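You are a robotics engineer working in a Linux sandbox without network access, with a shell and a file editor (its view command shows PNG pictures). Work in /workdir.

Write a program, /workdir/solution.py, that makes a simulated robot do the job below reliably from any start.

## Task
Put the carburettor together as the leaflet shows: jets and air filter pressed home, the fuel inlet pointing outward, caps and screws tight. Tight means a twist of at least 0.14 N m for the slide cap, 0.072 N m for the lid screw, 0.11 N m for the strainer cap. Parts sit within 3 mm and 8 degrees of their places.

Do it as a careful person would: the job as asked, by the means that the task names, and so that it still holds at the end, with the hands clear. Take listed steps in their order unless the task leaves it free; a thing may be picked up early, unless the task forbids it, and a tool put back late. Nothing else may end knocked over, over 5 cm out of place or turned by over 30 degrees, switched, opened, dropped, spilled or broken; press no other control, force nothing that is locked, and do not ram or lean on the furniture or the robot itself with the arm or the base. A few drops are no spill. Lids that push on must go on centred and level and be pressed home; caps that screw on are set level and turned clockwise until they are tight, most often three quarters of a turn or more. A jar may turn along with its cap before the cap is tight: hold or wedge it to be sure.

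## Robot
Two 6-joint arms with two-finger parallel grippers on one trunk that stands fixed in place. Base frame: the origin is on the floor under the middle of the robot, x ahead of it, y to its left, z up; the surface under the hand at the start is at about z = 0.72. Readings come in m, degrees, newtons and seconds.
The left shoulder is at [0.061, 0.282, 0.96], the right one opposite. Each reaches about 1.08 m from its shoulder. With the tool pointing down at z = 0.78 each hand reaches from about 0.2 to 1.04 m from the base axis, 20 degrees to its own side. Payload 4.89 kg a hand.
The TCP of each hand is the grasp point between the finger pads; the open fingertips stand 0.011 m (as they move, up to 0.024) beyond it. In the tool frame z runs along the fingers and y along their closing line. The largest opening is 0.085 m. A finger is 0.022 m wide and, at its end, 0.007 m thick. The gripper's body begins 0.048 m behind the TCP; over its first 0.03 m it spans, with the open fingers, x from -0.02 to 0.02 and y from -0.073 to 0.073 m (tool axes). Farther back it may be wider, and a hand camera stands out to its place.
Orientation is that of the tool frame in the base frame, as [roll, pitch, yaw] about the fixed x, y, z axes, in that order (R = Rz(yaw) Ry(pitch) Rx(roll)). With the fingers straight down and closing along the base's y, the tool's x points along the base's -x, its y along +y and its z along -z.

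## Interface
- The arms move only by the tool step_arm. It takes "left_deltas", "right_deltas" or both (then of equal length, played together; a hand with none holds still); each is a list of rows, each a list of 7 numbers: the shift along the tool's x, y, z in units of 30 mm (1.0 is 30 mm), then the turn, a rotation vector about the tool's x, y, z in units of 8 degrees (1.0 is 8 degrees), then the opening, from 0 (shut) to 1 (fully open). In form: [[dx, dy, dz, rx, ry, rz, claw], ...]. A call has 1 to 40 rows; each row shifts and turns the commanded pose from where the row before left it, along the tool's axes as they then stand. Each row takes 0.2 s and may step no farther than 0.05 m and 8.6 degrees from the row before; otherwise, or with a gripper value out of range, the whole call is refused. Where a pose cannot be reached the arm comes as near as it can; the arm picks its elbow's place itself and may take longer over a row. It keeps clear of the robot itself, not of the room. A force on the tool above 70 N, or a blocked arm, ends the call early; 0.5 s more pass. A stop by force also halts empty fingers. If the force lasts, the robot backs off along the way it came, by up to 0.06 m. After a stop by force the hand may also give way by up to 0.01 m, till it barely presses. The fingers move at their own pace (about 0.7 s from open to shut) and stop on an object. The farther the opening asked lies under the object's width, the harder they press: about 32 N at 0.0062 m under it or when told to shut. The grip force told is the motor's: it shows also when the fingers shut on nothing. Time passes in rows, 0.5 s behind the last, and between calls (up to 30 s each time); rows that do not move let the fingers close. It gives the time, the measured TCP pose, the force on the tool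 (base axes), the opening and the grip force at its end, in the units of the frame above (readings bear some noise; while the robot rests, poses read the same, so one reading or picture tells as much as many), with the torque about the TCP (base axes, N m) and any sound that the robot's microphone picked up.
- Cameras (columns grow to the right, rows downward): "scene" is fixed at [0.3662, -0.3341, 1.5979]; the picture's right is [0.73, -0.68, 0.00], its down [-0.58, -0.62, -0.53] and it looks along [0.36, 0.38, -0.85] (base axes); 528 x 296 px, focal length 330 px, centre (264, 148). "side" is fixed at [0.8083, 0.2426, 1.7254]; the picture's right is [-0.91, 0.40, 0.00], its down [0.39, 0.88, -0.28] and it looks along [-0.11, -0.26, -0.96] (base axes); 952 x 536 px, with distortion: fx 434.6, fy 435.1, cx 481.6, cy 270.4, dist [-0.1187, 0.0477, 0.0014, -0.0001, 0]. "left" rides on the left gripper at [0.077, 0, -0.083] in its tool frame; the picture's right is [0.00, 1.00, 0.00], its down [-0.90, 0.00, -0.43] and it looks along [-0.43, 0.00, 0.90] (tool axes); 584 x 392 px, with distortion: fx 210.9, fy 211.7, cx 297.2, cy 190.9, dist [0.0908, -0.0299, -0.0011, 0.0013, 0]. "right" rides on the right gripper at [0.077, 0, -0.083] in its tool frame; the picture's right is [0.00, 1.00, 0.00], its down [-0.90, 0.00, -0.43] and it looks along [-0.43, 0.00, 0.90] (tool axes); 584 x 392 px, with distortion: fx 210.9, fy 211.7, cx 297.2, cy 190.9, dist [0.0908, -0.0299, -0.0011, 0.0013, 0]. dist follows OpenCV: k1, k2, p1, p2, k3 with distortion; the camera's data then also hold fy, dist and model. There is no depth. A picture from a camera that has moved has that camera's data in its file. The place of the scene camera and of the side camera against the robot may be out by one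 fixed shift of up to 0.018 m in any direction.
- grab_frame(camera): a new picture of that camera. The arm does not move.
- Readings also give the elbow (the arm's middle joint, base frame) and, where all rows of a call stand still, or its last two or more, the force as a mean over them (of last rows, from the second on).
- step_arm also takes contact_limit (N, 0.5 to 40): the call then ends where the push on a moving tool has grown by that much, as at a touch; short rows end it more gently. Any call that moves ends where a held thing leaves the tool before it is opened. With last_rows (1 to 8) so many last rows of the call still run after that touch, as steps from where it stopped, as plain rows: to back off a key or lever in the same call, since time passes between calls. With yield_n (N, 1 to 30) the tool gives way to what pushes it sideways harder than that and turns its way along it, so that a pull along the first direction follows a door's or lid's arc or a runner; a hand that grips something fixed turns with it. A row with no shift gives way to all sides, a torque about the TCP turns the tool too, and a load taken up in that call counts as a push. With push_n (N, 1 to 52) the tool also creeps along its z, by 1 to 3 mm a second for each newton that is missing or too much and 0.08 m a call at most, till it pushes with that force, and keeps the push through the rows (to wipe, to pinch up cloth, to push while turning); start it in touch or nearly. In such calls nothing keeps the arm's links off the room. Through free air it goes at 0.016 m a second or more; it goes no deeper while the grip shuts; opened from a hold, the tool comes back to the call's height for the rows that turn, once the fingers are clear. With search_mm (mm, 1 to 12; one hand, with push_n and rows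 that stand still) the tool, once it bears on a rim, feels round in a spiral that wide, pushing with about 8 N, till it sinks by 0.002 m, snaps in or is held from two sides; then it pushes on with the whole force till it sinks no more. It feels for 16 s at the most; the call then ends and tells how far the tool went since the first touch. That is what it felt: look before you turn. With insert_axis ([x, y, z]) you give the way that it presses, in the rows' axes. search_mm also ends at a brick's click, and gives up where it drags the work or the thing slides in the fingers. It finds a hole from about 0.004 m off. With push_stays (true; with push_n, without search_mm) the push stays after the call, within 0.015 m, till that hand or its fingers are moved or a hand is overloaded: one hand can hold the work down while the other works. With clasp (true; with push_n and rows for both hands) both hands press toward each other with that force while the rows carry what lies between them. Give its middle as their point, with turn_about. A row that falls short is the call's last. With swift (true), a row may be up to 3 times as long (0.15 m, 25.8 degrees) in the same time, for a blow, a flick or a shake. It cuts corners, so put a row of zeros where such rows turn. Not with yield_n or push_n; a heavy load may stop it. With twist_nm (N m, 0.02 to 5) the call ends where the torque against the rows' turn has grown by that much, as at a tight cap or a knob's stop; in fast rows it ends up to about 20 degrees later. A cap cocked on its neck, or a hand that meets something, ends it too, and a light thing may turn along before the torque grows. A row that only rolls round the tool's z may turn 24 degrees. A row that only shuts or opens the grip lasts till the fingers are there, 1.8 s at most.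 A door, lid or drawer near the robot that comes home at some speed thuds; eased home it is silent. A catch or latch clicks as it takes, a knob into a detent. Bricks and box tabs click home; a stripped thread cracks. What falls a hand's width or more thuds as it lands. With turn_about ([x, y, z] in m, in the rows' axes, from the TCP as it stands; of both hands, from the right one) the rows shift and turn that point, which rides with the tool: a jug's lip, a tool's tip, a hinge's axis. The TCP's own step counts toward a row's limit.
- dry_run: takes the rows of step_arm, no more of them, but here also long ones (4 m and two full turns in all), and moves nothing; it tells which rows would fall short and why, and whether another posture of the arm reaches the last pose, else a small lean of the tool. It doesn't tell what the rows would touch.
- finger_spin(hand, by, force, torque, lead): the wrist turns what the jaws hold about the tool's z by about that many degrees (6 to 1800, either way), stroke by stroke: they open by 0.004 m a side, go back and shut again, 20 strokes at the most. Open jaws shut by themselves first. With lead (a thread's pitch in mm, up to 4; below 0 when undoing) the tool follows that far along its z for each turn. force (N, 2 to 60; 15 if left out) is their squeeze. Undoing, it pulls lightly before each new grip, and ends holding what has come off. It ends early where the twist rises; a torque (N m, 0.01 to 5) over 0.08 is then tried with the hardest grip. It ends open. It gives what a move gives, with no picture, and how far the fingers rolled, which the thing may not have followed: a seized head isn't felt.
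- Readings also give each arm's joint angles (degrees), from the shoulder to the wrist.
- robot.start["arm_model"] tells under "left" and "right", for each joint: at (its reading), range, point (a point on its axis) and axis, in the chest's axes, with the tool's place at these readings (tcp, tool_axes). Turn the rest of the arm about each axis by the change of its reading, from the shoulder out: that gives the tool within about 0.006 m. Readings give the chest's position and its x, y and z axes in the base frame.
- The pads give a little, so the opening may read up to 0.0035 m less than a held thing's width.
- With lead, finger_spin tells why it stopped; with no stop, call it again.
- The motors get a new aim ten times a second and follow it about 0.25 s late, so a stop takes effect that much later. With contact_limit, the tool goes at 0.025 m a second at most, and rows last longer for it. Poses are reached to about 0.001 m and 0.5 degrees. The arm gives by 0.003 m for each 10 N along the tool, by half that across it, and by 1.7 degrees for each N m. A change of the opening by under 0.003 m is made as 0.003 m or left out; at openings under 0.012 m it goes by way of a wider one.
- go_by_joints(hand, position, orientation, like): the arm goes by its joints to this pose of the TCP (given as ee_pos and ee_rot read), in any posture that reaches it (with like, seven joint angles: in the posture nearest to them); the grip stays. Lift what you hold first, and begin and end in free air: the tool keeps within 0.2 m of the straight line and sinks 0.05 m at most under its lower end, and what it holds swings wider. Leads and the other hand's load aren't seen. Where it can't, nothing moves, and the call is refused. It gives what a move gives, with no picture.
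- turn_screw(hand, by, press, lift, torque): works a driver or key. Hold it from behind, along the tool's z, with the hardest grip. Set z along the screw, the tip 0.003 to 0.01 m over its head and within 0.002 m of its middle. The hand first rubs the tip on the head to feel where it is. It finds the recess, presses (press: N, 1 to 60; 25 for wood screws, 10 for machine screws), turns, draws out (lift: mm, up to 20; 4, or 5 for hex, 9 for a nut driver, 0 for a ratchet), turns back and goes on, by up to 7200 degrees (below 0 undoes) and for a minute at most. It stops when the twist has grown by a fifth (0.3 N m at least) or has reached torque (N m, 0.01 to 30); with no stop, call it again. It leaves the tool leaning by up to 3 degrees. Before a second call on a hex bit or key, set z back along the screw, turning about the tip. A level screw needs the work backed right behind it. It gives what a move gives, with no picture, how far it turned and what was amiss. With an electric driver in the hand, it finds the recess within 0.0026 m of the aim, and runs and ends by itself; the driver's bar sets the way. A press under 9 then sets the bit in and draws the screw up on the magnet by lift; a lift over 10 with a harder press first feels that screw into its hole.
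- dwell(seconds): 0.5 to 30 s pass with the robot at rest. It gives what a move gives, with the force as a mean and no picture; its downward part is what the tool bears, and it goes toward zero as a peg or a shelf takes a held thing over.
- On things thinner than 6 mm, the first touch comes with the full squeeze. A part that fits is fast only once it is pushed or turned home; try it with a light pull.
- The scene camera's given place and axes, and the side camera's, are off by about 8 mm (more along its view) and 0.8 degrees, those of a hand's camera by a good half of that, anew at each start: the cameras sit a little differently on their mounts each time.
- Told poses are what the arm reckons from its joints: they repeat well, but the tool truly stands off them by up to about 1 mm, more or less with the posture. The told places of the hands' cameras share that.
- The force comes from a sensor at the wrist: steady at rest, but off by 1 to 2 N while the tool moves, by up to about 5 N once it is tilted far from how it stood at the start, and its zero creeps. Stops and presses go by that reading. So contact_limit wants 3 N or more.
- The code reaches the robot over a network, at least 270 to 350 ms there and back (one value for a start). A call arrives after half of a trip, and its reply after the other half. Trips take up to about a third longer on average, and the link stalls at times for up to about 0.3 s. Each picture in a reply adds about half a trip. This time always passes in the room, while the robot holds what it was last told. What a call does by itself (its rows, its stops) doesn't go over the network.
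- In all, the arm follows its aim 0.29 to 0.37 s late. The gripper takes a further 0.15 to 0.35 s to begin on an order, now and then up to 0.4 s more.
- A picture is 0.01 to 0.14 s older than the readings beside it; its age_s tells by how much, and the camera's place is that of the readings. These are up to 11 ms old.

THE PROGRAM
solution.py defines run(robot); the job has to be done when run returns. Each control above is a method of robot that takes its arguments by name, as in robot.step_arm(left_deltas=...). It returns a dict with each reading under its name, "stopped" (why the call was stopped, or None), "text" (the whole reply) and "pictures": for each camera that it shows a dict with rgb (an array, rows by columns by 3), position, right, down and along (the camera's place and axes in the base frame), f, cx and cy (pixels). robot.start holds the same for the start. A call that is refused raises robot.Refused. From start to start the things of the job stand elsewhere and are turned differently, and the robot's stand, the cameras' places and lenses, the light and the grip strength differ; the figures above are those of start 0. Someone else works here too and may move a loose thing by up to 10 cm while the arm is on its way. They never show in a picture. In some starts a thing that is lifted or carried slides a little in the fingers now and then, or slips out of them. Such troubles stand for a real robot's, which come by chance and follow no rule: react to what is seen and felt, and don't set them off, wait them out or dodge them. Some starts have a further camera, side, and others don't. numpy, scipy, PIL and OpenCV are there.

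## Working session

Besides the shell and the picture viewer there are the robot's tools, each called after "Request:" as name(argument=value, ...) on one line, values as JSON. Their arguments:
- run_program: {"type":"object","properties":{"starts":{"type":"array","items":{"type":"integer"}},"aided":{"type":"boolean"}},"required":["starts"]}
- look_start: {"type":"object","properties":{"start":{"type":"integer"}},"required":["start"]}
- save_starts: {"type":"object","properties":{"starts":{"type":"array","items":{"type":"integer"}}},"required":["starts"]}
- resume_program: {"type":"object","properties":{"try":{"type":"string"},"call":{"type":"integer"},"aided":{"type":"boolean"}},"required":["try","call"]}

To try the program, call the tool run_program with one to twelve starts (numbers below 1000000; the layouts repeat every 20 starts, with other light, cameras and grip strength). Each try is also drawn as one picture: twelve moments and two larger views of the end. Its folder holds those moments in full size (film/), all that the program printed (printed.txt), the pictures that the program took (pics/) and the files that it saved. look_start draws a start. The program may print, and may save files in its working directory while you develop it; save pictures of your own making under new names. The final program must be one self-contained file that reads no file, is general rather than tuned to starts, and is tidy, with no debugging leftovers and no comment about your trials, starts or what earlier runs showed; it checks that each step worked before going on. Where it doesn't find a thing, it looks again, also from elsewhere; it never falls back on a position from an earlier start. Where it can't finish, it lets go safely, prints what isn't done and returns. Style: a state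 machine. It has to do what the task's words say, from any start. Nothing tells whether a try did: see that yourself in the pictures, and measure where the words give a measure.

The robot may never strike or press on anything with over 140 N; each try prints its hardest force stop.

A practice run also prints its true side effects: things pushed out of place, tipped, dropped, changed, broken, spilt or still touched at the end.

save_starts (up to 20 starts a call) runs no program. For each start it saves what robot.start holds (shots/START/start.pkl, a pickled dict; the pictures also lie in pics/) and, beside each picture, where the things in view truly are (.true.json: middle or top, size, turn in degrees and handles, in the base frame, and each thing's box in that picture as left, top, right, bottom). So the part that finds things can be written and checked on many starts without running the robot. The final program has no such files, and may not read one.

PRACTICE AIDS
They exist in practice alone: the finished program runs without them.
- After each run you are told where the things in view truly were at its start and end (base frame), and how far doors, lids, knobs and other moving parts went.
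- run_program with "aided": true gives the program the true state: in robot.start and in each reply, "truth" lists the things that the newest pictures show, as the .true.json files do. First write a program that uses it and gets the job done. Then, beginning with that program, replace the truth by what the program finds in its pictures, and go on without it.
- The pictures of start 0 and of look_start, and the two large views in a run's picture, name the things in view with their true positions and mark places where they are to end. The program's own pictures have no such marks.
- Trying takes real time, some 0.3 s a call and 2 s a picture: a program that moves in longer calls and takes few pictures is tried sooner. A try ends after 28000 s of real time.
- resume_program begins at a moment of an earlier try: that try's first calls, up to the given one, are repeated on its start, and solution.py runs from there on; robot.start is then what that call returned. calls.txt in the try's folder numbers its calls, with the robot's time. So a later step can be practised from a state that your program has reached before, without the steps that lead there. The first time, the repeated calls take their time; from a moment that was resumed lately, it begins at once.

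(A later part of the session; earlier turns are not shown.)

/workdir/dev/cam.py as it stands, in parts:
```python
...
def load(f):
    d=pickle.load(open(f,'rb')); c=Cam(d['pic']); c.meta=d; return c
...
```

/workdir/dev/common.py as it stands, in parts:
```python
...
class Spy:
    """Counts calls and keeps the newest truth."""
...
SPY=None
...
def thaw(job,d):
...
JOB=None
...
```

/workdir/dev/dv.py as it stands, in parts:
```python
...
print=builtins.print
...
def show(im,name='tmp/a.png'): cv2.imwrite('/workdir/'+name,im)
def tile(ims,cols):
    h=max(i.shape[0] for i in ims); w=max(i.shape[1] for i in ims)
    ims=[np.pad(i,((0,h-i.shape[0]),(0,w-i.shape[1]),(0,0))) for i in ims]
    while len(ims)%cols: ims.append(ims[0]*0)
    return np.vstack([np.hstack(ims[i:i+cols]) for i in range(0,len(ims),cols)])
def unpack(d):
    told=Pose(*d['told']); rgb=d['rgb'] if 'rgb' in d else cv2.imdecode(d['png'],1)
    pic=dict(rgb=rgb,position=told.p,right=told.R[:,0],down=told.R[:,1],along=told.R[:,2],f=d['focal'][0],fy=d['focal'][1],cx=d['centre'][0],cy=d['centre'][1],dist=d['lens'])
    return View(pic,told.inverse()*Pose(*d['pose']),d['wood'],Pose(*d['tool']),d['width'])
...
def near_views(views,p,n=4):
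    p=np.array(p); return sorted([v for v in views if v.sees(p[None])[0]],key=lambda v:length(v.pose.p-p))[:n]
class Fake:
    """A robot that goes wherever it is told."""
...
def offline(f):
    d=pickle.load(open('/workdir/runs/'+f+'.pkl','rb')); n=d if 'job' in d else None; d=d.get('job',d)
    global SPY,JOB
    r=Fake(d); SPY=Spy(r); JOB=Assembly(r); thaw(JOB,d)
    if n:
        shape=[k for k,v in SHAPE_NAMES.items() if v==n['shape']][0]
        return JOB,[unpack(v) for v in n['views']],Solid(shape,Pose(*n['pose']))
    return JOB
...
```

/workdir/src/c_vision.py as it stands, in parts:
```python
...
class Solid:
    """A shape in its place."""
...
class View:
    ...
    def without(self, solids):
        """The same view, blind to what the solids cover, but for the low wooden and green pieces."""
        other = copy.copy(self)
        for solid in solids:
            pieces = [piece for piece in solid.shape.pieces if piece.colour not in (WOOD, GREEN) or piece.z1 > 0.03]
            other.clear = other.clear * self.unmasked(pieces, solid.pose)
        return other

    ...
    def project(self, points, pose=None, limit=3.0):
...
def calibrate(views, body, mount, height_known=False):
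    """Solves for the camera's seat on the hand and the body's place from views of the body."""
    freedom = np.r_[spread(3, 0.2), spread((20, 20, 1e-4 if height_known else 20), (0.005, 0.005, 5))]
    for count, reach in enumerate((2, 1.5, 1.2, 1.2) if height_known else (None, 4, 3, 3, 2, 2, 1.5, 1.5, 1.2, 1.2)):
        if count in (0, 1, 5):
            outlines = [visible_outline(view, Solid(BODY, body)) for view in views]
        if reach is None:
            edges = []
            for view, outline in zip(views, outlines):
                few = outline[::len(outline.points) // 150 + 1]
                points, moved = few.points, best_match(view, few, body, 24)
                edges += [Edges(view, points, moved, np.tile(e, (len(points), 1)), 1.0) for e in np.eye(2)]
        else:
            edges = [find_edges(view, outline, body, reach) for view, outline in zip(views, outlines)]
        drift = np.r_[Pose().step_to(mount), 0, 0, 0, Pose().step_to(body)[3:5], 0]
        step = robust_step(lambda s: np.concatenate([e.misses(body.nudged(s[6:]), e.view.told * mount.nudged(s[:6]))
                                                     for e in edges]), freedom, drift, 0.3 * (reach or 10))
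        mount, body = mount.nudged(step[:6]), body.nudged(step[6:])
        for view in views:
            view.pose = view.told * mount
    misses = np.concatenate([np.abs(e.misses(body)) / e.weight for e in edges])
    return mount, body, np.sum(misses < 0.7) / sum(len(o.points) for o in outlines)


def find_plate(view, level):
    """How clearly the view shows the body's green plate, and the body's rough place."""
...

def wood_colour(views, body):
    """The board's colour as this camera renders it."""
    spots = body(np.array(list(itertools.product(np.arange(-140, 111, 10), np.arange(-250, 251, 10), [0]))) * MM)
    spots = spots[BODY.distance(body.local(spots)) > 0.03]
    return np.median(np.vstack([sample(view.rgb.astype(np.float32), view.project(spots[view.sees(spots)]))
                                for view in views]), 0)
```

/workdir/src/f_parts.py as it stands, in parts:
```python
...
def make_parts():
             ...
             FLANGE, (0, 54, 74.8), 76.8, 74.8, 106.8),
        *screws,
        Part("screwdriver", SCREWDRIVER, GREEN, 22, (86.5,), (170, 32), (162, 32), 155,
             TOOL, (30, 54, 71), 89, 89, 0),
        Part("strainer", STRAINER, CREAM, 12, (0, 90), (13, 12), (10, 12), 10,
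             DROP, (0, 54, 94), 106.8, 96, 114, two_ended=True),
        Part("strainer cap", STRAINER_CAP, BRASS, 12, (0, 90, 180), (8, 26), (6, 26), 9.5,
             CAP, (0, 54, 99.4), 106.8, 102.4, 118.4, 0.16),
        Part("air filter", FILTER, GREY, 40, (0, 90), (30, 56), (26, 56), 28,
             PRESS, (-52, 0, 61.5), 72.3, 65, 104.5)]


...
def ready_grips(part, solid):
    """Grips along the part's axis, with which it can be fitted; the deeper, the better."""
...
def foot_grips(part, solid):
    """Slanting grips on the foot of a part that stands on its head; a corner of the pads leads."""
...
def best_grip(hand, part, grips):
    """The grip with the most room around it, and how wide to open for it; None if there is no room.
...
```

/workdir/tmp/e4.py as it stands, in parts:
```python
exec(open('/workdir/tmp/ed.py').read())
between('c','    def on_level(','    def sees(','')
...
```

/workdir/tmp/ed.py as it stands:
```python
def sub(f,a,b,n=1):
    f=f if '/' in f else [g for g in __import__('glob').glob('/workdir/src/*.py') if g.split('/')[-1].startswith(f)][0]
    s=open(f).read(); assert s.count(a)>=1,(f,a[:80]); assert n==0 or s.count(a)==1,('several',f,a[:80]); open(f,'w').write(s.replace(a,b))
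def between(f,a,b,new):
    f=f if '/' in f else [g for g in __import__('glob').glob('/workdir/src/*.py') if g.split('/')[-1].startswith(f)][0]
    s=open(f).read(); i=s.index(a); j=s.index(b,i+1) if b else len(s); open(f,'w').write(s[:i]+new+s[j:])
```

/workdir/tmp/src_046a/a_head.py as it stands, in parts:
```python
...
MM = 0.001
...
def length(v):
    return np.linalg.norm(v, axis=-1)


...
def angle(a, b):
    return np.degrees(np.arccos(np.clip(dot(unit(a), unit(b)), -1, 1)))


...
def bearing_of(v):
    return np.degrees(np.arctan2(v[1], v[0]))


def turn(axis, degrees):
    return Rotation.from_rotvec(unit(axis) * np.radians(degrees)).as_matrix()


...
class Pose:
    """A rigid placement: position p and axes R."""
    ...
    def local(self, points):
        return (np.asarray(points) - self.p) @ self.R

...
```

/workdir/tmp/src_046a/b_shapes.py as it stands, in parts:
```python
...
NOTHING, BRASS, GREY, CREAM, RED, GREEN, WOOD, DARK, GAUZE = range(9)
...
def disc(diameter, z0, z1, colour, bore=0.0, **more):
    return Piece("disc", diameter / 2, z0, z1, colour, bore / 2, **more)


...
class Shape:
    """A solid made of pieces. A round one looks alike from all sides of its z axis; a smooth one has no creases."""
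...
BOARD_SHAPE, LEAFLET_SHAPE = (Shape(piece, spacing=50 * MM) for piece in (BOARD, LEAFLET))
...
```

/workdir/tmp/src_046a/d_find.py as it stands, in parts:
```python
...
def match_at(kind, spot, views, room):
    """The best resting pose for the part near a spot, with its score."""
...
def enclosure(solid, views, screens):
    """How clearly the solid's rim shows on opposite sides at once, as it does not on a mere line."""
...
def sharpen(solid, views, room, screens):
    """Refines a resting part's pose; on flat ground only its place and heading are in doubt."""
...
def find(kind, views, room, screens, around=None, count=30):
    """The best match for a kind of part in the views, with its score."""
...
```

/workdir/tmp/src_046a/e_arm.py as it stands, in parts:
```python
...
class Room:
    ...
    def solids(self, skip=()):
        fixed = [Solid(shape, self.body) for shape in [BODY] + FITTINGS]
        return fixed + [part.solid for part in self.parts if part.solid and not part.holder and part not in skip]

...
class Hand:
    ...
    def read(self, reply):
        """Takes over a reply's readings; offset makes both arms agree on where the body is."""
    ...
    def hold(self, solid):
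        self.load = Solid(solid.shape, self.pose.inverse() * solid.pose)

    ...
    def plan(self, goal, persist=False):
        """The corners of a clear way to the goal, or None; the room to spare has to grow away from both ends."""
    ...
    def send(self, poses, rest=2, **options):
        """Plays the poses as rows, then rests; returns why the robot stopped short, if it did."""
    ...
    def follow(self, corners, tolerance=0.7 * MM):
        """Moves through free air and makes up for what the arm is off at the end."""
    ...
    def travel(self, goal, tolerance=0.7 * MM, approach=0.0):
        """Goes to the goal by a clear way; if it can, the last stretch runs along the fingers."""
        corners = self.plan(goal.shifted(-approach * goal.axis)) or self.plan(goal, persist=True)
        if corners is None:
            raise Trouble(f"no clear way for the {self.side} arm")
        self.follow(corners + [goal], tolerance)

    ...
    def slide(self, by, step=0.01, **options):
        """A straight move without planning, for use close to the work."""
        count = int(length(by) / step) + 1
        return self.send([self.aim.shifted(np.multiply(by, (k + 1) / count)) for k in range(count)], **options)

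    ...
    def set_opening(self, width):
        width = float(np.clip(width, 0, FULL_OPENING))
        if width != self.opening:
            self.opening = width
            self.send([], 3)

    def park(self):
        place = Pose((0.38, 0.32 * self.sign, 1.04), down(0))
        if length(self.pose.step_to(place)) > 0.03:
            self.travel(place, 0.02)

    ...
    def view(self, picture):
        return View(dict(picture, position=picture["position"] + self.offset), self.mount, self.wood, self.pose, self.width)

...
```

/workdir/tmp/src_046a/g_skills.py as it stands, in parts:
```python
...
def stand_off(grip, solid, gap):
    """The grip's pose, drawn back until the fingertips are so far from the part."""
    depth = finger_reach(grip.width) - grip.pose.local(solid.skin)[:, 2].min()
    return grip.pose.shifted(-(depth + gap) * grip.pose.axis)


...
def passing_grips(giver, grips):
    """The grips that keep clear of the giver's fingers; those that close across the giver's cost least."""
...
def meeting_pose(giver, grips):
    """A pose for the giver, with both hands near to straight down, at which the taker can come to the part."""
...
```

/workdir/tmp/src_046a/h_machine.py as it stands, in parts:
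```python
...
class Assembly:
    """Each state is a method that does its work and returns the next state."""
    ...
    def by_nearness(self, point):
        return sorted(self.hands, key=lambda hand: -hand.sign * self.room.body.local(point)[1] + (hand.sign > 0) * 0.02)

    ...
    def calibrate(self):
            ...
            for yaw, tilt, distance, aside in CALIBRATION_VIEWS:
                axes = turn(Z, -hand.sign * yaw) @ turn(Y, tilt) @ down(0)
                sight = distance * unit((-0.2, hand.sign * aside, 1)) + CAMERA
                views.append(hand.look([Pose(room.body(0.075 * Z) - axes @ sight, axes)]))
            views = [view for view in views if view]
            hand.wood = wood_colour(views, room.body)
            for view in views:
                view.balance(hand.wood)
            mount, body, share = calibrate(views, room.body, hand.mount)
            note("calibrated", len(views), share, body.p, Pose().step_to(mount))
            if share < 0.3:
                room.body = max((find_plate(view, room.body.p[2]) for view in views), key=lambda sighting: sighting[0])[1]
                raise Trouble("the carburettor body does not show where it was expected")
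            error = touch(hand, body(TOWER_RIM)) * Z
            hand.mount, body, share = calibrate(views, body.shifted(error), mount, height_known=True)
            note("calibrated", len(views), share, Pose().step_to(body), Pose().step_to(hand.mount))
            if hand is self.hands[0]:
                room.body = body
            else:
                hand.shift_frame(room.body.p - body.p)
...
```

```bash
cd /workdir && python3 - <<'EOF'
exec(open('tmp/ed.py').read())
sub('c','''    for count, reach in enumerate((2, 1.5, 1.2, 1.2) if height_known else (None, 4, 3, 3, 2, 2, 1.5, 1.5, 1.2, 1.2)):
        if count in (0, 1, 5):''','''    for view in views:
        view.pose = view.told * mount
    for count, reach in enumerate((2, 1.5, 1.2, 1.2) if height_known else (None, 4, 3, 3, 2, 2, 1.5, 1.5, 1.2, 1.2)):
        if count in (0, 1, 5):''')
sub('c','''def wood_colour(views, body):''','''def best_calibration(views, body, mount):
    """Calibrates from several headings of the body in turn, since a fit only takes hold within a few degrees."""
    seen = np.median([bearing_of(find_plate(view, body.p[2])[1].R[:, 0]) for view in views])
    fits = []
    for yaw in (bearing_of(body.R[:, 0]), *(seen + np.array([0, 4, -4, 8, -8]))):
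        fits.append(calibrate(views, Pose(body.p, turn(Z, yaw)), mount))
        if fits[-1][2] > 0.57:
            break
    return max(fits, key=lambda fit: fit[2])


def wood_colour(views, body):''')
sub('h','''            mount, body, share = calibrate(views, room.body, hand.mount)
''','''            mount, body, share = best_calibration(views, room.body, hand.mount)
''')
sub('h','if share < 0.3:\n                room.body','if share < 0.46:\n                room.body')
EOF
grep -n "def bearing_of" -A3 src/a_head.py; grep -n "FILTER" -A8 src/b_shapes.py | head -30; grep -n "filter" runs/045_start105/log.txt | head -5; awk '/locate air filter/{f=1} f' runs/045_start105/log.txt | cut -c1-170 | head -70
```

```text
53:def bearing_of(v):
54-    return np.degrees(np.arctan2(v[1], v[0]))
55-
56-
208:FILTER = Shape(disc(34, 0, 14, DARK), disc(56, 14, 17, GREY, bevel=0.7), disc(53, 17, 40, RED),
209-               disc(56, 40, 43, GREY, bevel=0.7))
210-SCREWDRIVER = Shape(disc(5, 0, 5, DARK, bevel=2.3), disc(5, 2.5, 15.5, DARK), disc(5, 15.5, 104, GREY),
211-                    disc(25.8, 103, 128, GREEN, bevel=7), disc(24.8, 113, 128, GREEN), disc(25.5, 128, 138, DARK),
212-                    disc(29, 138, 147, DARK), disc(31.5, 147, 187.5, DARK), disc(31.4, 176, 205, GREEN, bevel=11),
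213-                    is_smooth=True, spacing=2 * MM)
214-
215-# The body's origin lies on the board under the slide's tower; x points to the leaflet, y to the chamber.
216-CHAMBER, INTAKE, MAIN_BOSS, IDLE_BOSS = (0, 54, 0), (-52, 0, 0), (14, -34, 0), (-14, -34, 0)
10:   90: survey air filter 1.15 [   4.98 -341.58   19.57] 
351:1025 locate air filter  t=3069 real=2495
353:1034 pick air filter  t=3095 real=2507
357:1045 carry air filter  t=3127 real=2518
358:1045 align air filter  t=3127 real=2518
1025 locate air filter  t=3069 real=2495
   1034: locate 3 1.26 0.57 
1034 pick air filter  t=3095 real=2507
   1034: grip right ready 68.00 0 0.12 False 
   1041: pre-grasp 0.71 1.80 
   1042: approach False -0.61 
1045 carry air filter  t=3127 real=2518
1045 align air filter  t=3127 real=2518
      [1046 step_arm] heard: thud | stopped in row 16 (right hand): the held thing left the tool; the commanded pose is now the measured one
align: the right arm did not get through: stopped in row 16 (right hand): the held thing left the tool; the commanded pose is now the measured one
1046 recover air filter  t=3131 real=2521
1048 locate air filter  t=3134 real=2521
   1055: locate 3 1.34 38.01 
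   1061: locate 3 1.34 0.26 
1061 pick air filter  t=3169 real=2542
   1061: grip right ready 68.00 0 0.06 False 
   1064: pre-grasp 0.69 1.61 
   1065: approach False -0.75 
1068 carry air filter  t=3187 real=2549
1068 align air filter  t=3187 real=2549
      [1069 step_arm] stopped in row 9 (right hand): the held thing left the tool; the commanded pose is now the measured one
align: the right arm did not get through: stopped in row 9 (right hand): the held thing left the tool; the commanded pose is now the measured one
1069 recover air filter  t=3190 real=2552
1071 locate air filter  t=3192 real=2552
   1078: locate failed 0.34 
locate: the air filter is not to be seen
1078 recover air filter  t=3212 real=2566
1080 survey air filter  t=3219 real=2567
   1118: survey air filter 0.51 [140.73 132.38  21.42] 
1118 choose air filter  t=3306 real=2610
1118 locate air filter  t=3306 real=2610
   1125: locate failed 0.36 
locate: the air filter is not to be seen
1125 recover air filter  t=3346 real=2626
1127 survey air filter  t=3352 real=2628
   1163: survey air filter 0.43 [141.2  170.81  21.25] 
1163 choose air filter  t=3436 real=2667
1163 locate air filter  t=3436 real=2667
   1171: locate failed 0.29 
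locate: the air filter is not to be seen
1171 recover air filter  t=3475 real=2683
1173 survey air filter  t=3480 real=2684
   1208: survey air filter 0.55 [139.87 129.55  19.87] 
1208 choose air filter  t=3559 real=2728
1208 locate air filter  t=3559 real=2728
   1215: locate failed 0.00 
locate: the air filter is not to be seen
1215 recover air filter  t=3599 real=2743
1217 survey air filter  t=3604 real=2744
   1251: survey air filter 0.36 [141.73 117.28  22.58] 
1251 choose air filter  t=3684 real=2781
1251 locate air filter  t=3684 real=2781
   1258: locate failed 0.36 
locate: the air filter is not to be seen
1258 recover air filter  t=3722 real=2797
1260 survey air filter  t=3728 real=2798
   1293: survey air filter 0.51 [138.29 132.22  21.71] 
1293 choose air filter  t=3804 real=2837
1293 locate air filter  t=3804 real=2837
   1300: locate failed 0.37 
locate: the air filter is not to be seen
1300 recover air filter  t=3844 real=2854
1302 survey air filter  t=3852 real=2855
   1341: survey air filter 0.44 [140.26 164.73  21.93] 
1341 choose air filter  t=3940 real=2900
1341 locate air filter  t=3940 real=2900
   1349: locate failed 0.32 
locate: the air filter is not to be seen
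1349 recover air filter  t=3978 real=2917
1351 survey air filter  t=3985 real=2918
```

```bash
cd /workdir && cat > tmp/t11.py <<'EOF'
exec(open('/workdir/dev/dv.py').read())
print(sorted(glob.glob('/workdir/runs/045_start105/n1[01]*'))[-12:])
n=pickle.load(open('/workdir/runs/045_start105/n1118_survey.pkl','rb')); print(type(n), n.keys() if isinstance(n,dict) else len(n))
views=[unpack(v) for v in n['views']]
p=np.array([0.591,-0.179,0.753])
vs=near_views(views,p,4)
ims=[]
for v in vs:
    x,y=v.project(p[None])[0].astype(int)
    im=np.pad(v.rgb,((80,80),(80,80),(0,0)))[y:y+160,x:x+160]
    ims.append(cv2.resize(im[...,::-1],None,fx=2,fy=2,interpolation=cv2.INTER_CUBIC))
show(tile(ims,4))
EOF
python3 tmp/t11.py; cat tmp/t10.py
```

```text
['/workdir/runs/045_start105/n1061_locate.pkl', '/workdir/runs/045_start105/n1061_locate.png', '/workdir/runs/045_start105/n1064_pre-grasp.pkl', '/workdir/runs/045_start105/n1064_pre-grasp.png', '/workdir/runs/045_start105/n1078_locate failed.pkl', '/workdir/runs/045_start105/n1078_locate failed.png', '/workdir/runs/045_start105/n1118_survey.pkl', '/workdir/runs/045_start105/n1125_locate failed.pkl', '/workdir/runs/045_start105/n1125_locate failed.png', '/workdir/runs/045_start105/n1163_survey.pkl', '/workdir/runs/045_start105/n1171_locate failed.pkl', '/workdir/runs/045_start105/n1171_locate failed.png']
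<class 'dict'> dict_keys(['views', 'job', 'truth'])
exec(open('/workdir/dev/dv.py').read())
import multiprocessing as mp
def one(f):
    n=pickle.load(open(f,'rb')); d=n['job']
    global SPY,JOB
    r=Fake(d); SPY=Spy(r); job=JOB=Assembly(SPY); thaw(job,d); room=job.room
    views=[unpack(v) for v in n['views']]
    nxt=sorted(g for g in glob.glob(os.path.dirname(f)+'/c*.pkl') if int(g[-8:-4])>=d['n'])[0]
    thaw(job,pickle.load(open(nxt,'rb')))
    part=[p for p in room.parts if p.shape is STRAINER][0]; true=part.solid
    views=[v.without(room.solids([part])) for v in views]; part.solid=None; out=[]
    for tint in (TINTS[GREY].copy(),np.float32((-0.09, 0.11, 0.09, 0.16))):
        TINTS[GAUZE]=tint
        s,so=find(part,views,room,room.solids([part]))
        s2,so2=find(part,[v.without([true]) for v in views],room,room.solids([part]),count=12)
        out.append(f'{s:.2f} off {length(so.middle-true.middle)*1e3:.0f} tilt {angle(so.pose.axis,Z):.0f} false {s2:.2f} {so2 and (room.body.local(so2.middle)*1e3).round()}')
    return f[14:26]+' '+' | '.join(out)
fs=[sorted(glob.glob(d+'/n*_survey.pkl'))[0] for d in sorted(glob.glob('/workdir/runs/044_*'))+sorted(glob.glob('/workdir/runs/041_*'))]
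with mp.Pool(2) as p:
    for r in p.imap(one,fs): print(r,flush=True)
```

View /workdir/tmp/a.png

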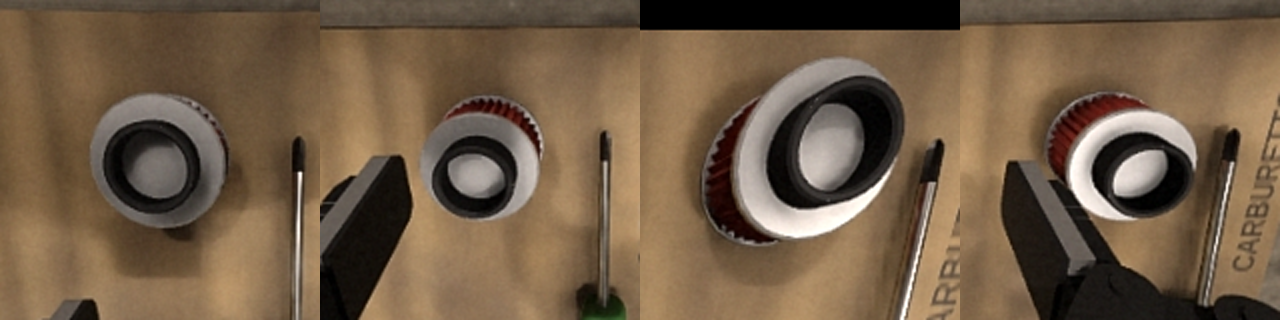

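```bash
cd /workdir && sed -n 1,110p src/b_shapes.py; sed -n 185,209p src/b_shapes.py
```

```text
# ----------------------------------------------------------------------------------------- shapes

NOTHING, BRASS, GREY, CREAM, RED, GREEN, WOOD, DARK, GAUZE = range(9)


class Piece:
    """A flat section drawn out from z0 to z1: a disc or ring, a box, or the two-eared flange."""

    EAR_SPAN, EAR_RADIUS = 30 * MM, 7 * MM

    def __init__(self, kind, size, z0, z1, colour, bore=0.0, at=(0, 0, 0), along=Z, edges=True, mouths=(1,),
                 bore_span=(-999, 999), bevel=0.0):
        self.kind, self.size, self.bevel = kind, np.multiply(size, MM), bevel * MM
        self.bore, self.bore_span = bore * MM, np.multiply(bore_span, MM)
        self.z0, self.z1, self.colour, self.edges = z0 * MM, z1 * MM, colour, edges
        self.pose = Pose(np.multiply(at, MM), swing(Z, along))
        self.mouths = [(self.z0, self.z1)[end] for end in mouths]
        self.rings = {}
        self.cage = self.skin(max(4 * MM, np.max(self.size) / 8))

    def distance(self, points):
        """Distance to the surface, below zero inside."""
        q = self.pose.local(points)
        x, y = np.abs(q[..., 0]), np.abs(q[..., 1])
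        if self.kind == "box":
            a, b = x - self.size[0], y - self.size[1]
            d = np.hypot(np.maximum(a, 0), np.maximum(b, 0)) + np.minimum(np.maximum(a, b), 0)
        elif self.kind == "flange":
            s = (self.size[0] - self.EAR_RADIUS) / self.EAR_SPAN
            t = np.clip(x - y * s / np.sqrt(1 - s * s), 0, self.EAR_SPAN)
            d = np.hypot(x - t, y) - (self.size[0] - s * t)
            d = np.maximum(d, self.size[1] - np.hypot(x - self.EAR_SPAN, y))
        else:
            d = np.hypot(x, y) - self.size
        z = q[..., 2]
        d, h = d + self.bevel, np.maximum(self.z0 - z, z - self.z1) + self.bevel
        d = np.hypot(np.maximum(d, 0), np.maximum(h, 0)) + np.minimum(np.maximum(d, h), 0) - self.bevel
        if self.bore:
            low, high = self.bore_span
            d = np.maximum(d, np.minimum(self.bore - np.hypot(x, y), np.minimum(z - low, high - z)))
        return d

    def loops(self, spacing):
        """The section's outlines as (points, outward normals, is a hole)."""
        if spacing not in self.rings:
            self.rings[spacing] = self.trace(spacing)
        return self.rings[spacing]

    def trace(self, spacing):
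        def hull(centres, radii):
            n = heading(np.arange(0.25, 360, 0.5))
            k = np.argmax(n @ centres.T + radii, 1)
            ring = centres[k] + n * radii[k, None]
            ring = np.vstack([ring, ring[:1]])
            run = np.r_[0, np.cumsum(length(np.diff(ring, axis=0)) + 1e-9)]
            at = np.linspace(0, run[-1], max(12, int(run[-1] / spacing)), endpoint=False) + 1e-4
            before, after = (np.stack([np.interp(at + e, run, c) for c in ring.T], -1) for e in (0, 1e-4))
            return before, np.cross(unit(after - before), Z)

        holes = [(0 * X, self.bore)] if self.bore else []
        if self.kind == "box":
            outer = hull(self.corners(), np.full(4, 1e-5))
        elif self.kind == "flange":
            ears = np.outer([0, -1, 1], X * self.EAR_SPAN)
            outer = hull(ears, np.array([self.size[0], self.EAR_RADIUS, self.EAR_RADIUS]))
            holes += [(ear, self.size[1]) for ear in ears[1:]]
        else:
            outer = hull(np.zeros((1, 3)), np.array([self.size]))
        inner = [hull(centre[None], np.array([radius])) for centre, radius in holes]
        return [(*outer, False)] + [(points, -normals, True) for points, normals in inner]

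    def skin(self, spacing):
        """Points spread over the outer wall."""
        levels = np.linspace(self.z0, self.z1, 2 + int((self.z1 - self.z0) / spacing))
        ring = self.loops(spacing)[0][0]
        if self.kind == "box":
            ring = np.vstack([ring, self.corners()])
        return self.pose((ring + levels[:, None, None] * Z).reshape(-1, 3))

    def corners(self):
        return np.array(list(itertools.product((-1, 1), (-1, 1), (0,)))) * np.r_[self.size, 0]

    def contours(self, eye, spacing):
        """Points and tangents of the rims and side lines that may show as edges from the eye."""
        eye = self.pose.local(eye)
        points, tangents = [], []
        for ring, normals, is_hole in self.loops(spacing):
            for z, outward in ((self.z0, -Z), (self.z1, Z)):
                sight = eye - ring - z * Z
                endwise, sideways = dot(sight, outward)[:, None], dot(sight, normals)[:, None]
                grazed = np.where(endwise * sideways < 0, abs(endwise) * normals + abs(sideways) * outward,
                                  normals + outward)
                if not is_hole or (endwise[0] > 0 and z in self.mouths):
                    points.append(ring + z * Z + (0 if is_hole else self.bevel) * (unit(grazed) - normals - outward))
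                    tangents.append(np.cross(Z, normals))
        ring, normals, _ = self.loops(spacing / 8)[0]
        facing = dot(eye - ring, normals) > 0
        levels = np.arange(self.z0 + self.bevel + spacing / 2, self.z1 - self.bevel, spacing)
        for corner in ring[facing != np.roll(facing, 1)]:
            points.append(corner + levels[:, None] * Z)
            tangents.append(np.tile(Z, (len(levels), 1)))
        return self.pose(np.vstack(points)), np.vstack(tangents) @ self.pose.R.T


def disc(diameter, z0, z1, colour, bore=0.0, **more):
    return Piece("disc", diameter / 2, z0, z1, colour, bore / 2, **more)


def box(x, y, z, colour=DARK, **more):
            polar, bearing = np.radians(10 * key[0] + 5), 20 * key[1]
            whole = self.outline(self.middle + 0.17 * (np.sin(polar) * heading(bearing) + np.cos(polar) * Z))
            weight = np.cumsum(np.where(whole.outer == whole.inner, 0.5, 1.0))
            few = whole[np.searchsorted(weight, (np.arange(count) + 0.5) * weight[-1] / count)]
            extent = weight[-1] * self.spacing / (2 * np.pi * self.reach)
            self.outlines[key] = (np.float32(few.points - self.middle), np.float32(few.normals), few.inner, extent)
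        return self.outlines[key]


SLIDE = Shape(disc(19, 0, 36, BRASS, bore=12.2, bore_span=(14, 99), bevel=1))
SPRING = Shape(disc(11, 0, 32, GREY, bore=8.5, mouths=(0, 1), bevel=0.5))
SLIDE_CAP = Shape(disc(34, 0, 13.5, GREY, bore=25, bore_span=(-1, 11), mouths=(0,), bevel=1.0),
                  disc(9.6, 13.5, 22, BRASS))
MAIN_JET = Shape(disc(5.3, 0, 23, BRASS, bevel=1), disc(11, 23, 37, BRASS, bevel=1))
IDLE_JET = Shape(disc(4, 0, 16, BRASS, bevel=0.7), disc(8, 16, 29, BRASS, bevel=0.7))
FLOAT = Shape(disc(30, 0, 24, CREAM, bevel=1.2), disc(3, 24, 34, BRASS))
GASKET = Shape(flange(48, 5.5, 0, 1.5, RED, bore=36.5), is_round=False)
LID = Shape(flange(47.6, 5.5, 0, 5, GREY), disc(39, 1, 8.3, GREY, bevel=1), disc(22.4, 8.3, 22.8, GREY),
            disc(18.2, 22.8, 32, GREY, bore=13.4), disc(6.6, 11, 32, BRASS, at=(0, 0, 13), along=Y, bevel=1), is_round=False)
SCREW = Shape(disc(4.1, 0, 14.5, GREY, bevel=0.4), disc(8.7, 14, 17, GREY), disc(8.6, 14.1, 18.3, GREY, bevel=1.3),
              spacing=MM)
STRAINER = Shape(disc(12, 0, 2, CREAM, bevel=0.4), disc(11.5, 2, 18, GAUZE), disc(12, 18, 20, CREAM, bevel=0.4))
STRAINER_CAP = Shape(disc(26, 0, 18.7, BRASS, bore=19, bore_span=(-1, 16), mouths=(0,), bevel=1.3))
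FILTER = Shape(disc(34, 0, 14, DARK), disc(56, 14, 17, GREY, bevel=0.7), disc(53, 17, 40, RED),
               disc(56, 40, 43, GREY, bevel=0.7))
```

```bash
cd /workdir && python3 - <<'EOF'
exec(open('tmp/ed.py').read())
sub('b','''FILTER = Shape(disc(34, 0, 14, DARK), disc(56, 14, 17, GREY, bevel=0.7), disc(53, 17, 40, RED),
               disc(56, 40, 43, GREY, bevel=0.7))''','''FILTER = Shape(disc(34, 0, 14, DARK, bore=27, mouths=(0,)), disc(56, 14, 17, GREY, bevel=0.7), disc(53, 17, 40, RED),
               disc(56, 40, 43, GREY, bevel=0.7))''')
sub('f','FILTER, GREY, 40, (0, 90), (30, 56)','FILTER, GREY, 40, (0, 90, 180), (30, 56)')
EOF
cat > tmp/t12.py <<'EOF'
exec(open('/workdir/dev/dv.py').read())
for f in ('n1118_survey','n1163_survey','n1208_survey'):
    n=pickle.load(open(f'/workdir/runs/045_start105/{f}.pkl','rb')); d=n['job']
    r=Fake(d); SPY=Spy(r); job=JOB=Assembly(SPY); thaw(job,d); room=job.room
    views=[unpack(v) for v in n['views']]
    part=room.parts[-1]; part.solid=None
    views=[v.without(room.solids([part])) for v in views]
    s,so=find(part,views,room,room.solids([part]))
    print(s,so.middle,angle(so.pose.axis,Z))
part.solid=so; job.part=part; part.setbacks=2
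for rough,hand in itertools.product((False,),job.by_nearness(so.middle)):
    g=best_grip(hand,part,foot_grips(part,so)); print(hand.side,g and (g.cost,g.opening,angle(g.pose.axis,-Z),g.width))
    if g:
        hand.other.park(); hand.set_opening(g.opening); hand.travel(stand_off(g,so,0.012),0.5*MM,0.04); hand.follow([g.pose])
        r.w[hand.side]=g.width; hand.opening=0; hand.send([]); hand.hold(so); hand.grip=g; part.holder=hand
        hand.slide(0.03*Z)
        gs=list(passing_grips(hand,ready_grips(part,hand.held))); print(len(gs),[round(x.cost,1) for x in gs])
        pose,planned=meeting_pose(hand,gs); print(angle(pose.axis,-Z),angle(planned.axis,-Z),hand.plan(pose) is not None)
        break
EOF
python3 tmp/t12.py
```

```text
1.745661778428548 [ 0.5908 -0.1793  0.753 ] 179.93437036041902
1.5582224072248139 [ 0.5905 -0.1796  0.7528] 179.85698356850696
1.7059364247778637 [ 0.5909 -0.1791  0.753 ] 179.87494977651278
right (0.0, np.float64(0.068), np.float64(60.02086515466614), np.float64(0.056))
72 [np.float64(-0.1), np.float64(1.0), np.float64(2.0), np.float64(-0.3), np.float64(0.8), np.float64(1.8), np.float64(-0.6), np.float64(0.5), np.float64(1.5), np.float64(-1.0), np.float64(0.0), np.float64(1.1), np.float64(-1.5), np.float64(-0.4), np.float64(0.6), np.float64(-2.0), np.float64(-0.9), np.float64(0.1), np.float64(-1.5), np.float64(-0.4), np.float64(0.6), np.float64(-1.0), np.float64(0.0), np.float64(1.1), np.float64(-0.6), np.float64(0.5), np.float64(1.5), np.float64(-0.3), np.float64(0.8), np.float64(1.8), np.float64(-0.1), np.float64(1.0), np.float64(2.0), np.float64(-0.0), np.float64(1.0), np.float64(2.1), np.float64(-0.1), np.float64(1.0), np.float64(2.0), np.float64(-0.3), np.float64(0.8), np.float64(1.8), np.float64(-0.6), np.float64(0.5), np.float64(1.5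), np.float64(-1.0), np.float64(0.0), np.float64(1.1), np.float64(-1.5), np.float64(-0.4), np.float64(0.6), np.float64(-2.0), np.float64(-0.9), np.float64(0.1), np.float64(-1.5), np.float64(-0.4), np.float64(0.6), np.float64(-1.0), np.float64(0.0), np.float64(1.1), np.float64(-0.6), np.float64(0.5), np.float64(1.5), np.float64(-0.3), np.float64(0.8), np.float64(1.8), np.float64(-0.1), np.float64(1.0), np.float64(2.0), np.float64(-0.0), np.float64(1.0), np.float64(2.1)]
60.14951301059115 60.14951301055828 True
```

```bash
cd /workdir && awk '/locate near lid screw/{f=1} f' runs/045_start108/log.txt | cut -c1-150 | grep -v "^ *[0-9]*: \(twist\|stroke\)" | head -90; grep -h "left the tool" runs/04[345]_*/log.txt | grep -v "^ " | cut -d: -f1 | sort | uniq -c; for f in runs/04[1345]_*/log.txt; do grep -A3 "left the tool" $f | grep " recover " | sed 's/^[0-9]* recover //; s/  t=.*//' ; done | sort | uniq -c
```

```text
536 locate near lid screw  t=1479 real=1189
   544: locate 3 0.66 0.86 
   551: locate failed 0.59 
locate: the near lid screw is not to be seen
551 recover near lid screw  t=1548 real=1251
553 survey near lid screw  t=1558 real=1254
   587: survey screwdriver 0.94 [-110.72 -235.14   11.58] 
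   587: survey air filter 0.98 [  13.37 -275.1    19.17] 
   587: survey strainer cap 1.55 [107.19 354.37   8.22] 
   587: survey strainer 0.92 [-96.46 148.48   9.35] 
   587: survey near lid screw 0.91 [-65.54 252.31   3.35] 
   587: survey far lid screw 0.80 [-105.64   -3.88    2.32] 
587 choose near lid screw  t=1638 real=1349
587 locate near lid screw  t=1638 real=1349
   594: locate 3 0.98 0.43 
594 pick near lid screw  t=1682 real=1365
   595: grip left rough 20.58 0.00 0.00 True 
   600: pre-grasp 0.72 0.21 
   601: approach True -0.86 
605 carry near lid screw  t=1709 real=1383
605 set_aside near lid screw  t=1709 real=1383
612 locate near lid screw  t=1723 real=1395
   619: locate 3 0.94 0.99 
619 pick near lid screw  t=1742 real=1405
   619: grip left passing 16.00 1.42 0.00 True 
   625: pre-grasp 0.75 0.30 
   626: approach True -0.66 
630 carry near lid screw  t=1766 real=1418
630 hand_over near lid screw  t=1766 real=1418
   636: passing 2 0.59 [ 0.2 -0.8  2.1]mm [ 0.8 -0.1 -0. ]deg 
   642: felt end True -2.66 
   646: taker False [ 0.1  -0.2  -0.18] 
652 align near lid screw  t=1821 real=1448
   660: held 3 0.57 [ 0.4 -0.8 -0.6]mm [-0.1  0.1  0. ]deg 
661 insert near lid screw  t=1864 real=1506
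   666: lowered False [-29.53  53.72  70.84] [ 0.3 -1.3  3.2] 
      [667 step_arm] the right tool went since the first touch: [0.0001, 0.0001, -0.0001] | stopped in row 6 (right hand): it sank and bears again, or
   667: searched [-29.64  53.6   70.74] [ 0.5 -0.6  1.4] 
667 release near lid screw  t=1877 real=1516
669 press_home near lid screw  t=1881 real=1517
   672: touch 0.00 0.00 [ 0.1 -0.6  1.3] 
674 choose near lid screw  t=1889 real=1521
674 locate far lid screw  t=1889 real=1521
   681: locate 3 0.63 0.99 
   687: locate 3 0.60 0.15 
   693: locate 3 0.65 0.29 
locate: the far lid screw is not to be seen
693 recover far lid screw  t=1978 real=1597
695 survey far lid screw  t=1987 real=1599
   730: survey screwdriver 0.93 [-110.34 -235.18   10.9 ] 
   730: survey air filter 0.94 [  13.41 -274.82   19.88] 
   730: survey strainer cap 1.54 [107.15 354.51   8.52] 
   730: survey strainer 1.22 [-96.43 148.37   9.26] 
   730: survey far lid screw 0.96 [-105.36   -3.97    2.39] 
730 choose far lid screw  t=2069 real=1659
730 locate far lid screw  t=2069 real=1659
   736: locate failed 0.37 
locate: the far lid screw is not to be seen
736 recover far lid screw  t=2114 real=1687
738 survey far lid screw  t=2123 real=1689
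   772: survey screwdriver 0.96 [-110.82 -235.46   11.79] 
   772: survey air filter 0.99 [  13.26 -275.08   19.27] 
   772: survey strainer cap 1.55 [106.98 354.44   8.33] 
   772: survey strainer 0.94 [-96.34 148.45   9.79] 
   772: survey far lid screw 0.80 [-105.53   -4.21    2.64] 
772 choose far lid screw  t=2203 real=1752
772 locate far lid screw  t=2203 real=1752
   778: locate failed 0.36 
locate: the far lid screw is not to be seen
778 recover far lid screw  t=2248 real=1776
780 survey far lid screw  t=2257 real=1779
   822: survey screwdriver 0.94 [-110.43 -235.06   11.06] 
   822: survey air filter 0.99 [  13.32 -275.06   19.99] 
   822: survey strainer cap 1.54 [106.86 354.49   8.41] 
   822: survey strainer 1.17 [-96.3  148.42   9.35] 
   822: survey far lid screw 0.95 [-105.36   -3.86    2.53] 
822 choose far lid screw  t=2351 real=1841
822 locate far lid screw  t=2351 real=1841
   828: locate failed 0.37 
locate: the far lid screw is not to be seen
828 recover far lid screw  t=2395 real=1867
830 survey far lid screw  t=2404 real=1870
   866: survey screwdriver 0.94 [-110.33 -235.42   11.72] 
   866: survey air filter 0.97 [  13.43 -274.93   19.22] 
   866: survey strainer cap 1.53 [106.81 354.35   8.27] 
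   866: survey strainer 0.99 [-96.51 148.58   9.41] 
   866: survey far lid screw 0.55 [151.73 186.68  -8.43] 
866 choose far lid screw  t=2488 real=1929
866 locate far lid screw  t=2488 real=1929
   874: locate failed 0.50 
      9 align
      9 hand_over
      1 insert
      1 put_back
      1 set_aside
      5 air filter
      6 far lid screw
      1 float
      4 gasket
      2 idle jet
      4 lid
      8 main jet
      6 near lid screw
      6 screwdriver
      1 throttle slide
```

```bash
cd /workdir && cat > tmp/t13.py <<'EOF'
exec(open('/workdir/dev/dv.py').read())
ims=[]
for f in ('n0544_locate','n0594_locate','n0681_locate','n0736_locate failed'):
    job,views,solid=offline('045_start108/'+f)
    room=job.room; part=job.part
    screens=[*room.solids([part]),Solid(BOARD_SHAPE,room.body)]
    p=part.solid.middle if f!='n0736_locate failed' else room.body(np.array([-105.4,-3.9,2.5])*MM)
    if f=='n0736_locate failed': solid=part.solid
    vs=[v.without(room.solids([part])) for v in views]
    m=match_at(part,room.body.local(p),vs,room)
    s2,share=sharpen(m[1],vs,room,screens)
    print(f,room.body.local(solid.middle)*1e3,angle(solid.pose.axis,Z),'match',m[0],share/2,enclosure(s2,vs,screens),angle(m[1].pose.axis,Z),room.body.local(s2.middle)*1e3, [round(length(v.pose.p-p),3) for v in views])
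    for v in views:
        x,y=v.project(p[None])[0].astype(int)
        im=np.pad(v.rgb,((40,40),(40,40),(0,0)))[y+10:y+70,x+10:x+70]
        ims.append(cv2.resize(im[...,::-1],None,fx=4,fy=4,interpolation=cv2.INTER_CUBIC))
show(tile(ims,6))
EOF
python3 tmp/t13.py
```

```text
n0544_locate [-105.2676   -3.7341    3.278 ] 80.00165091501067 match 0.13204105465097346 0.3631578947368421 0.16217730598308935 80.00164191986691 [-105.2491   -3.7506    3.2853] [np.float64(0.125), np.float64(0.127), np.float64(0.127)]
n0594_locate [-65.1588 252.3355   3.1505] 80.00554513141259 match 0.33907578356784307 0.3067375886524823 0.32790934608403705 80.00128336375593 [-65.1397 252.3585   3.2225] [np.float64(0.133), np.float64(0.132), np.float64(0.131)]
n0681_locate [-105.2078   -3.6064    3.1753] 79.99762078111499 match 0.13195235989248474 0.36298932384341637 0.13706314147974383 80.0015877785578 [-105.204    -3.5817    3.1731] [np.float64(0.127), np.float64(0.125), np.float64(0.126)]
n0736_locate failed [-105.3615   -3.9733    2.395 ] 80.0197081172468 match 0.1495362587153325 0.3309608540925267 0.1435181961793001 80.00159426133001 [-105.2862   -3.5377    3.1825] [np.float64(0.128), np.float64(0.127), np.float64(0.13)]
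```

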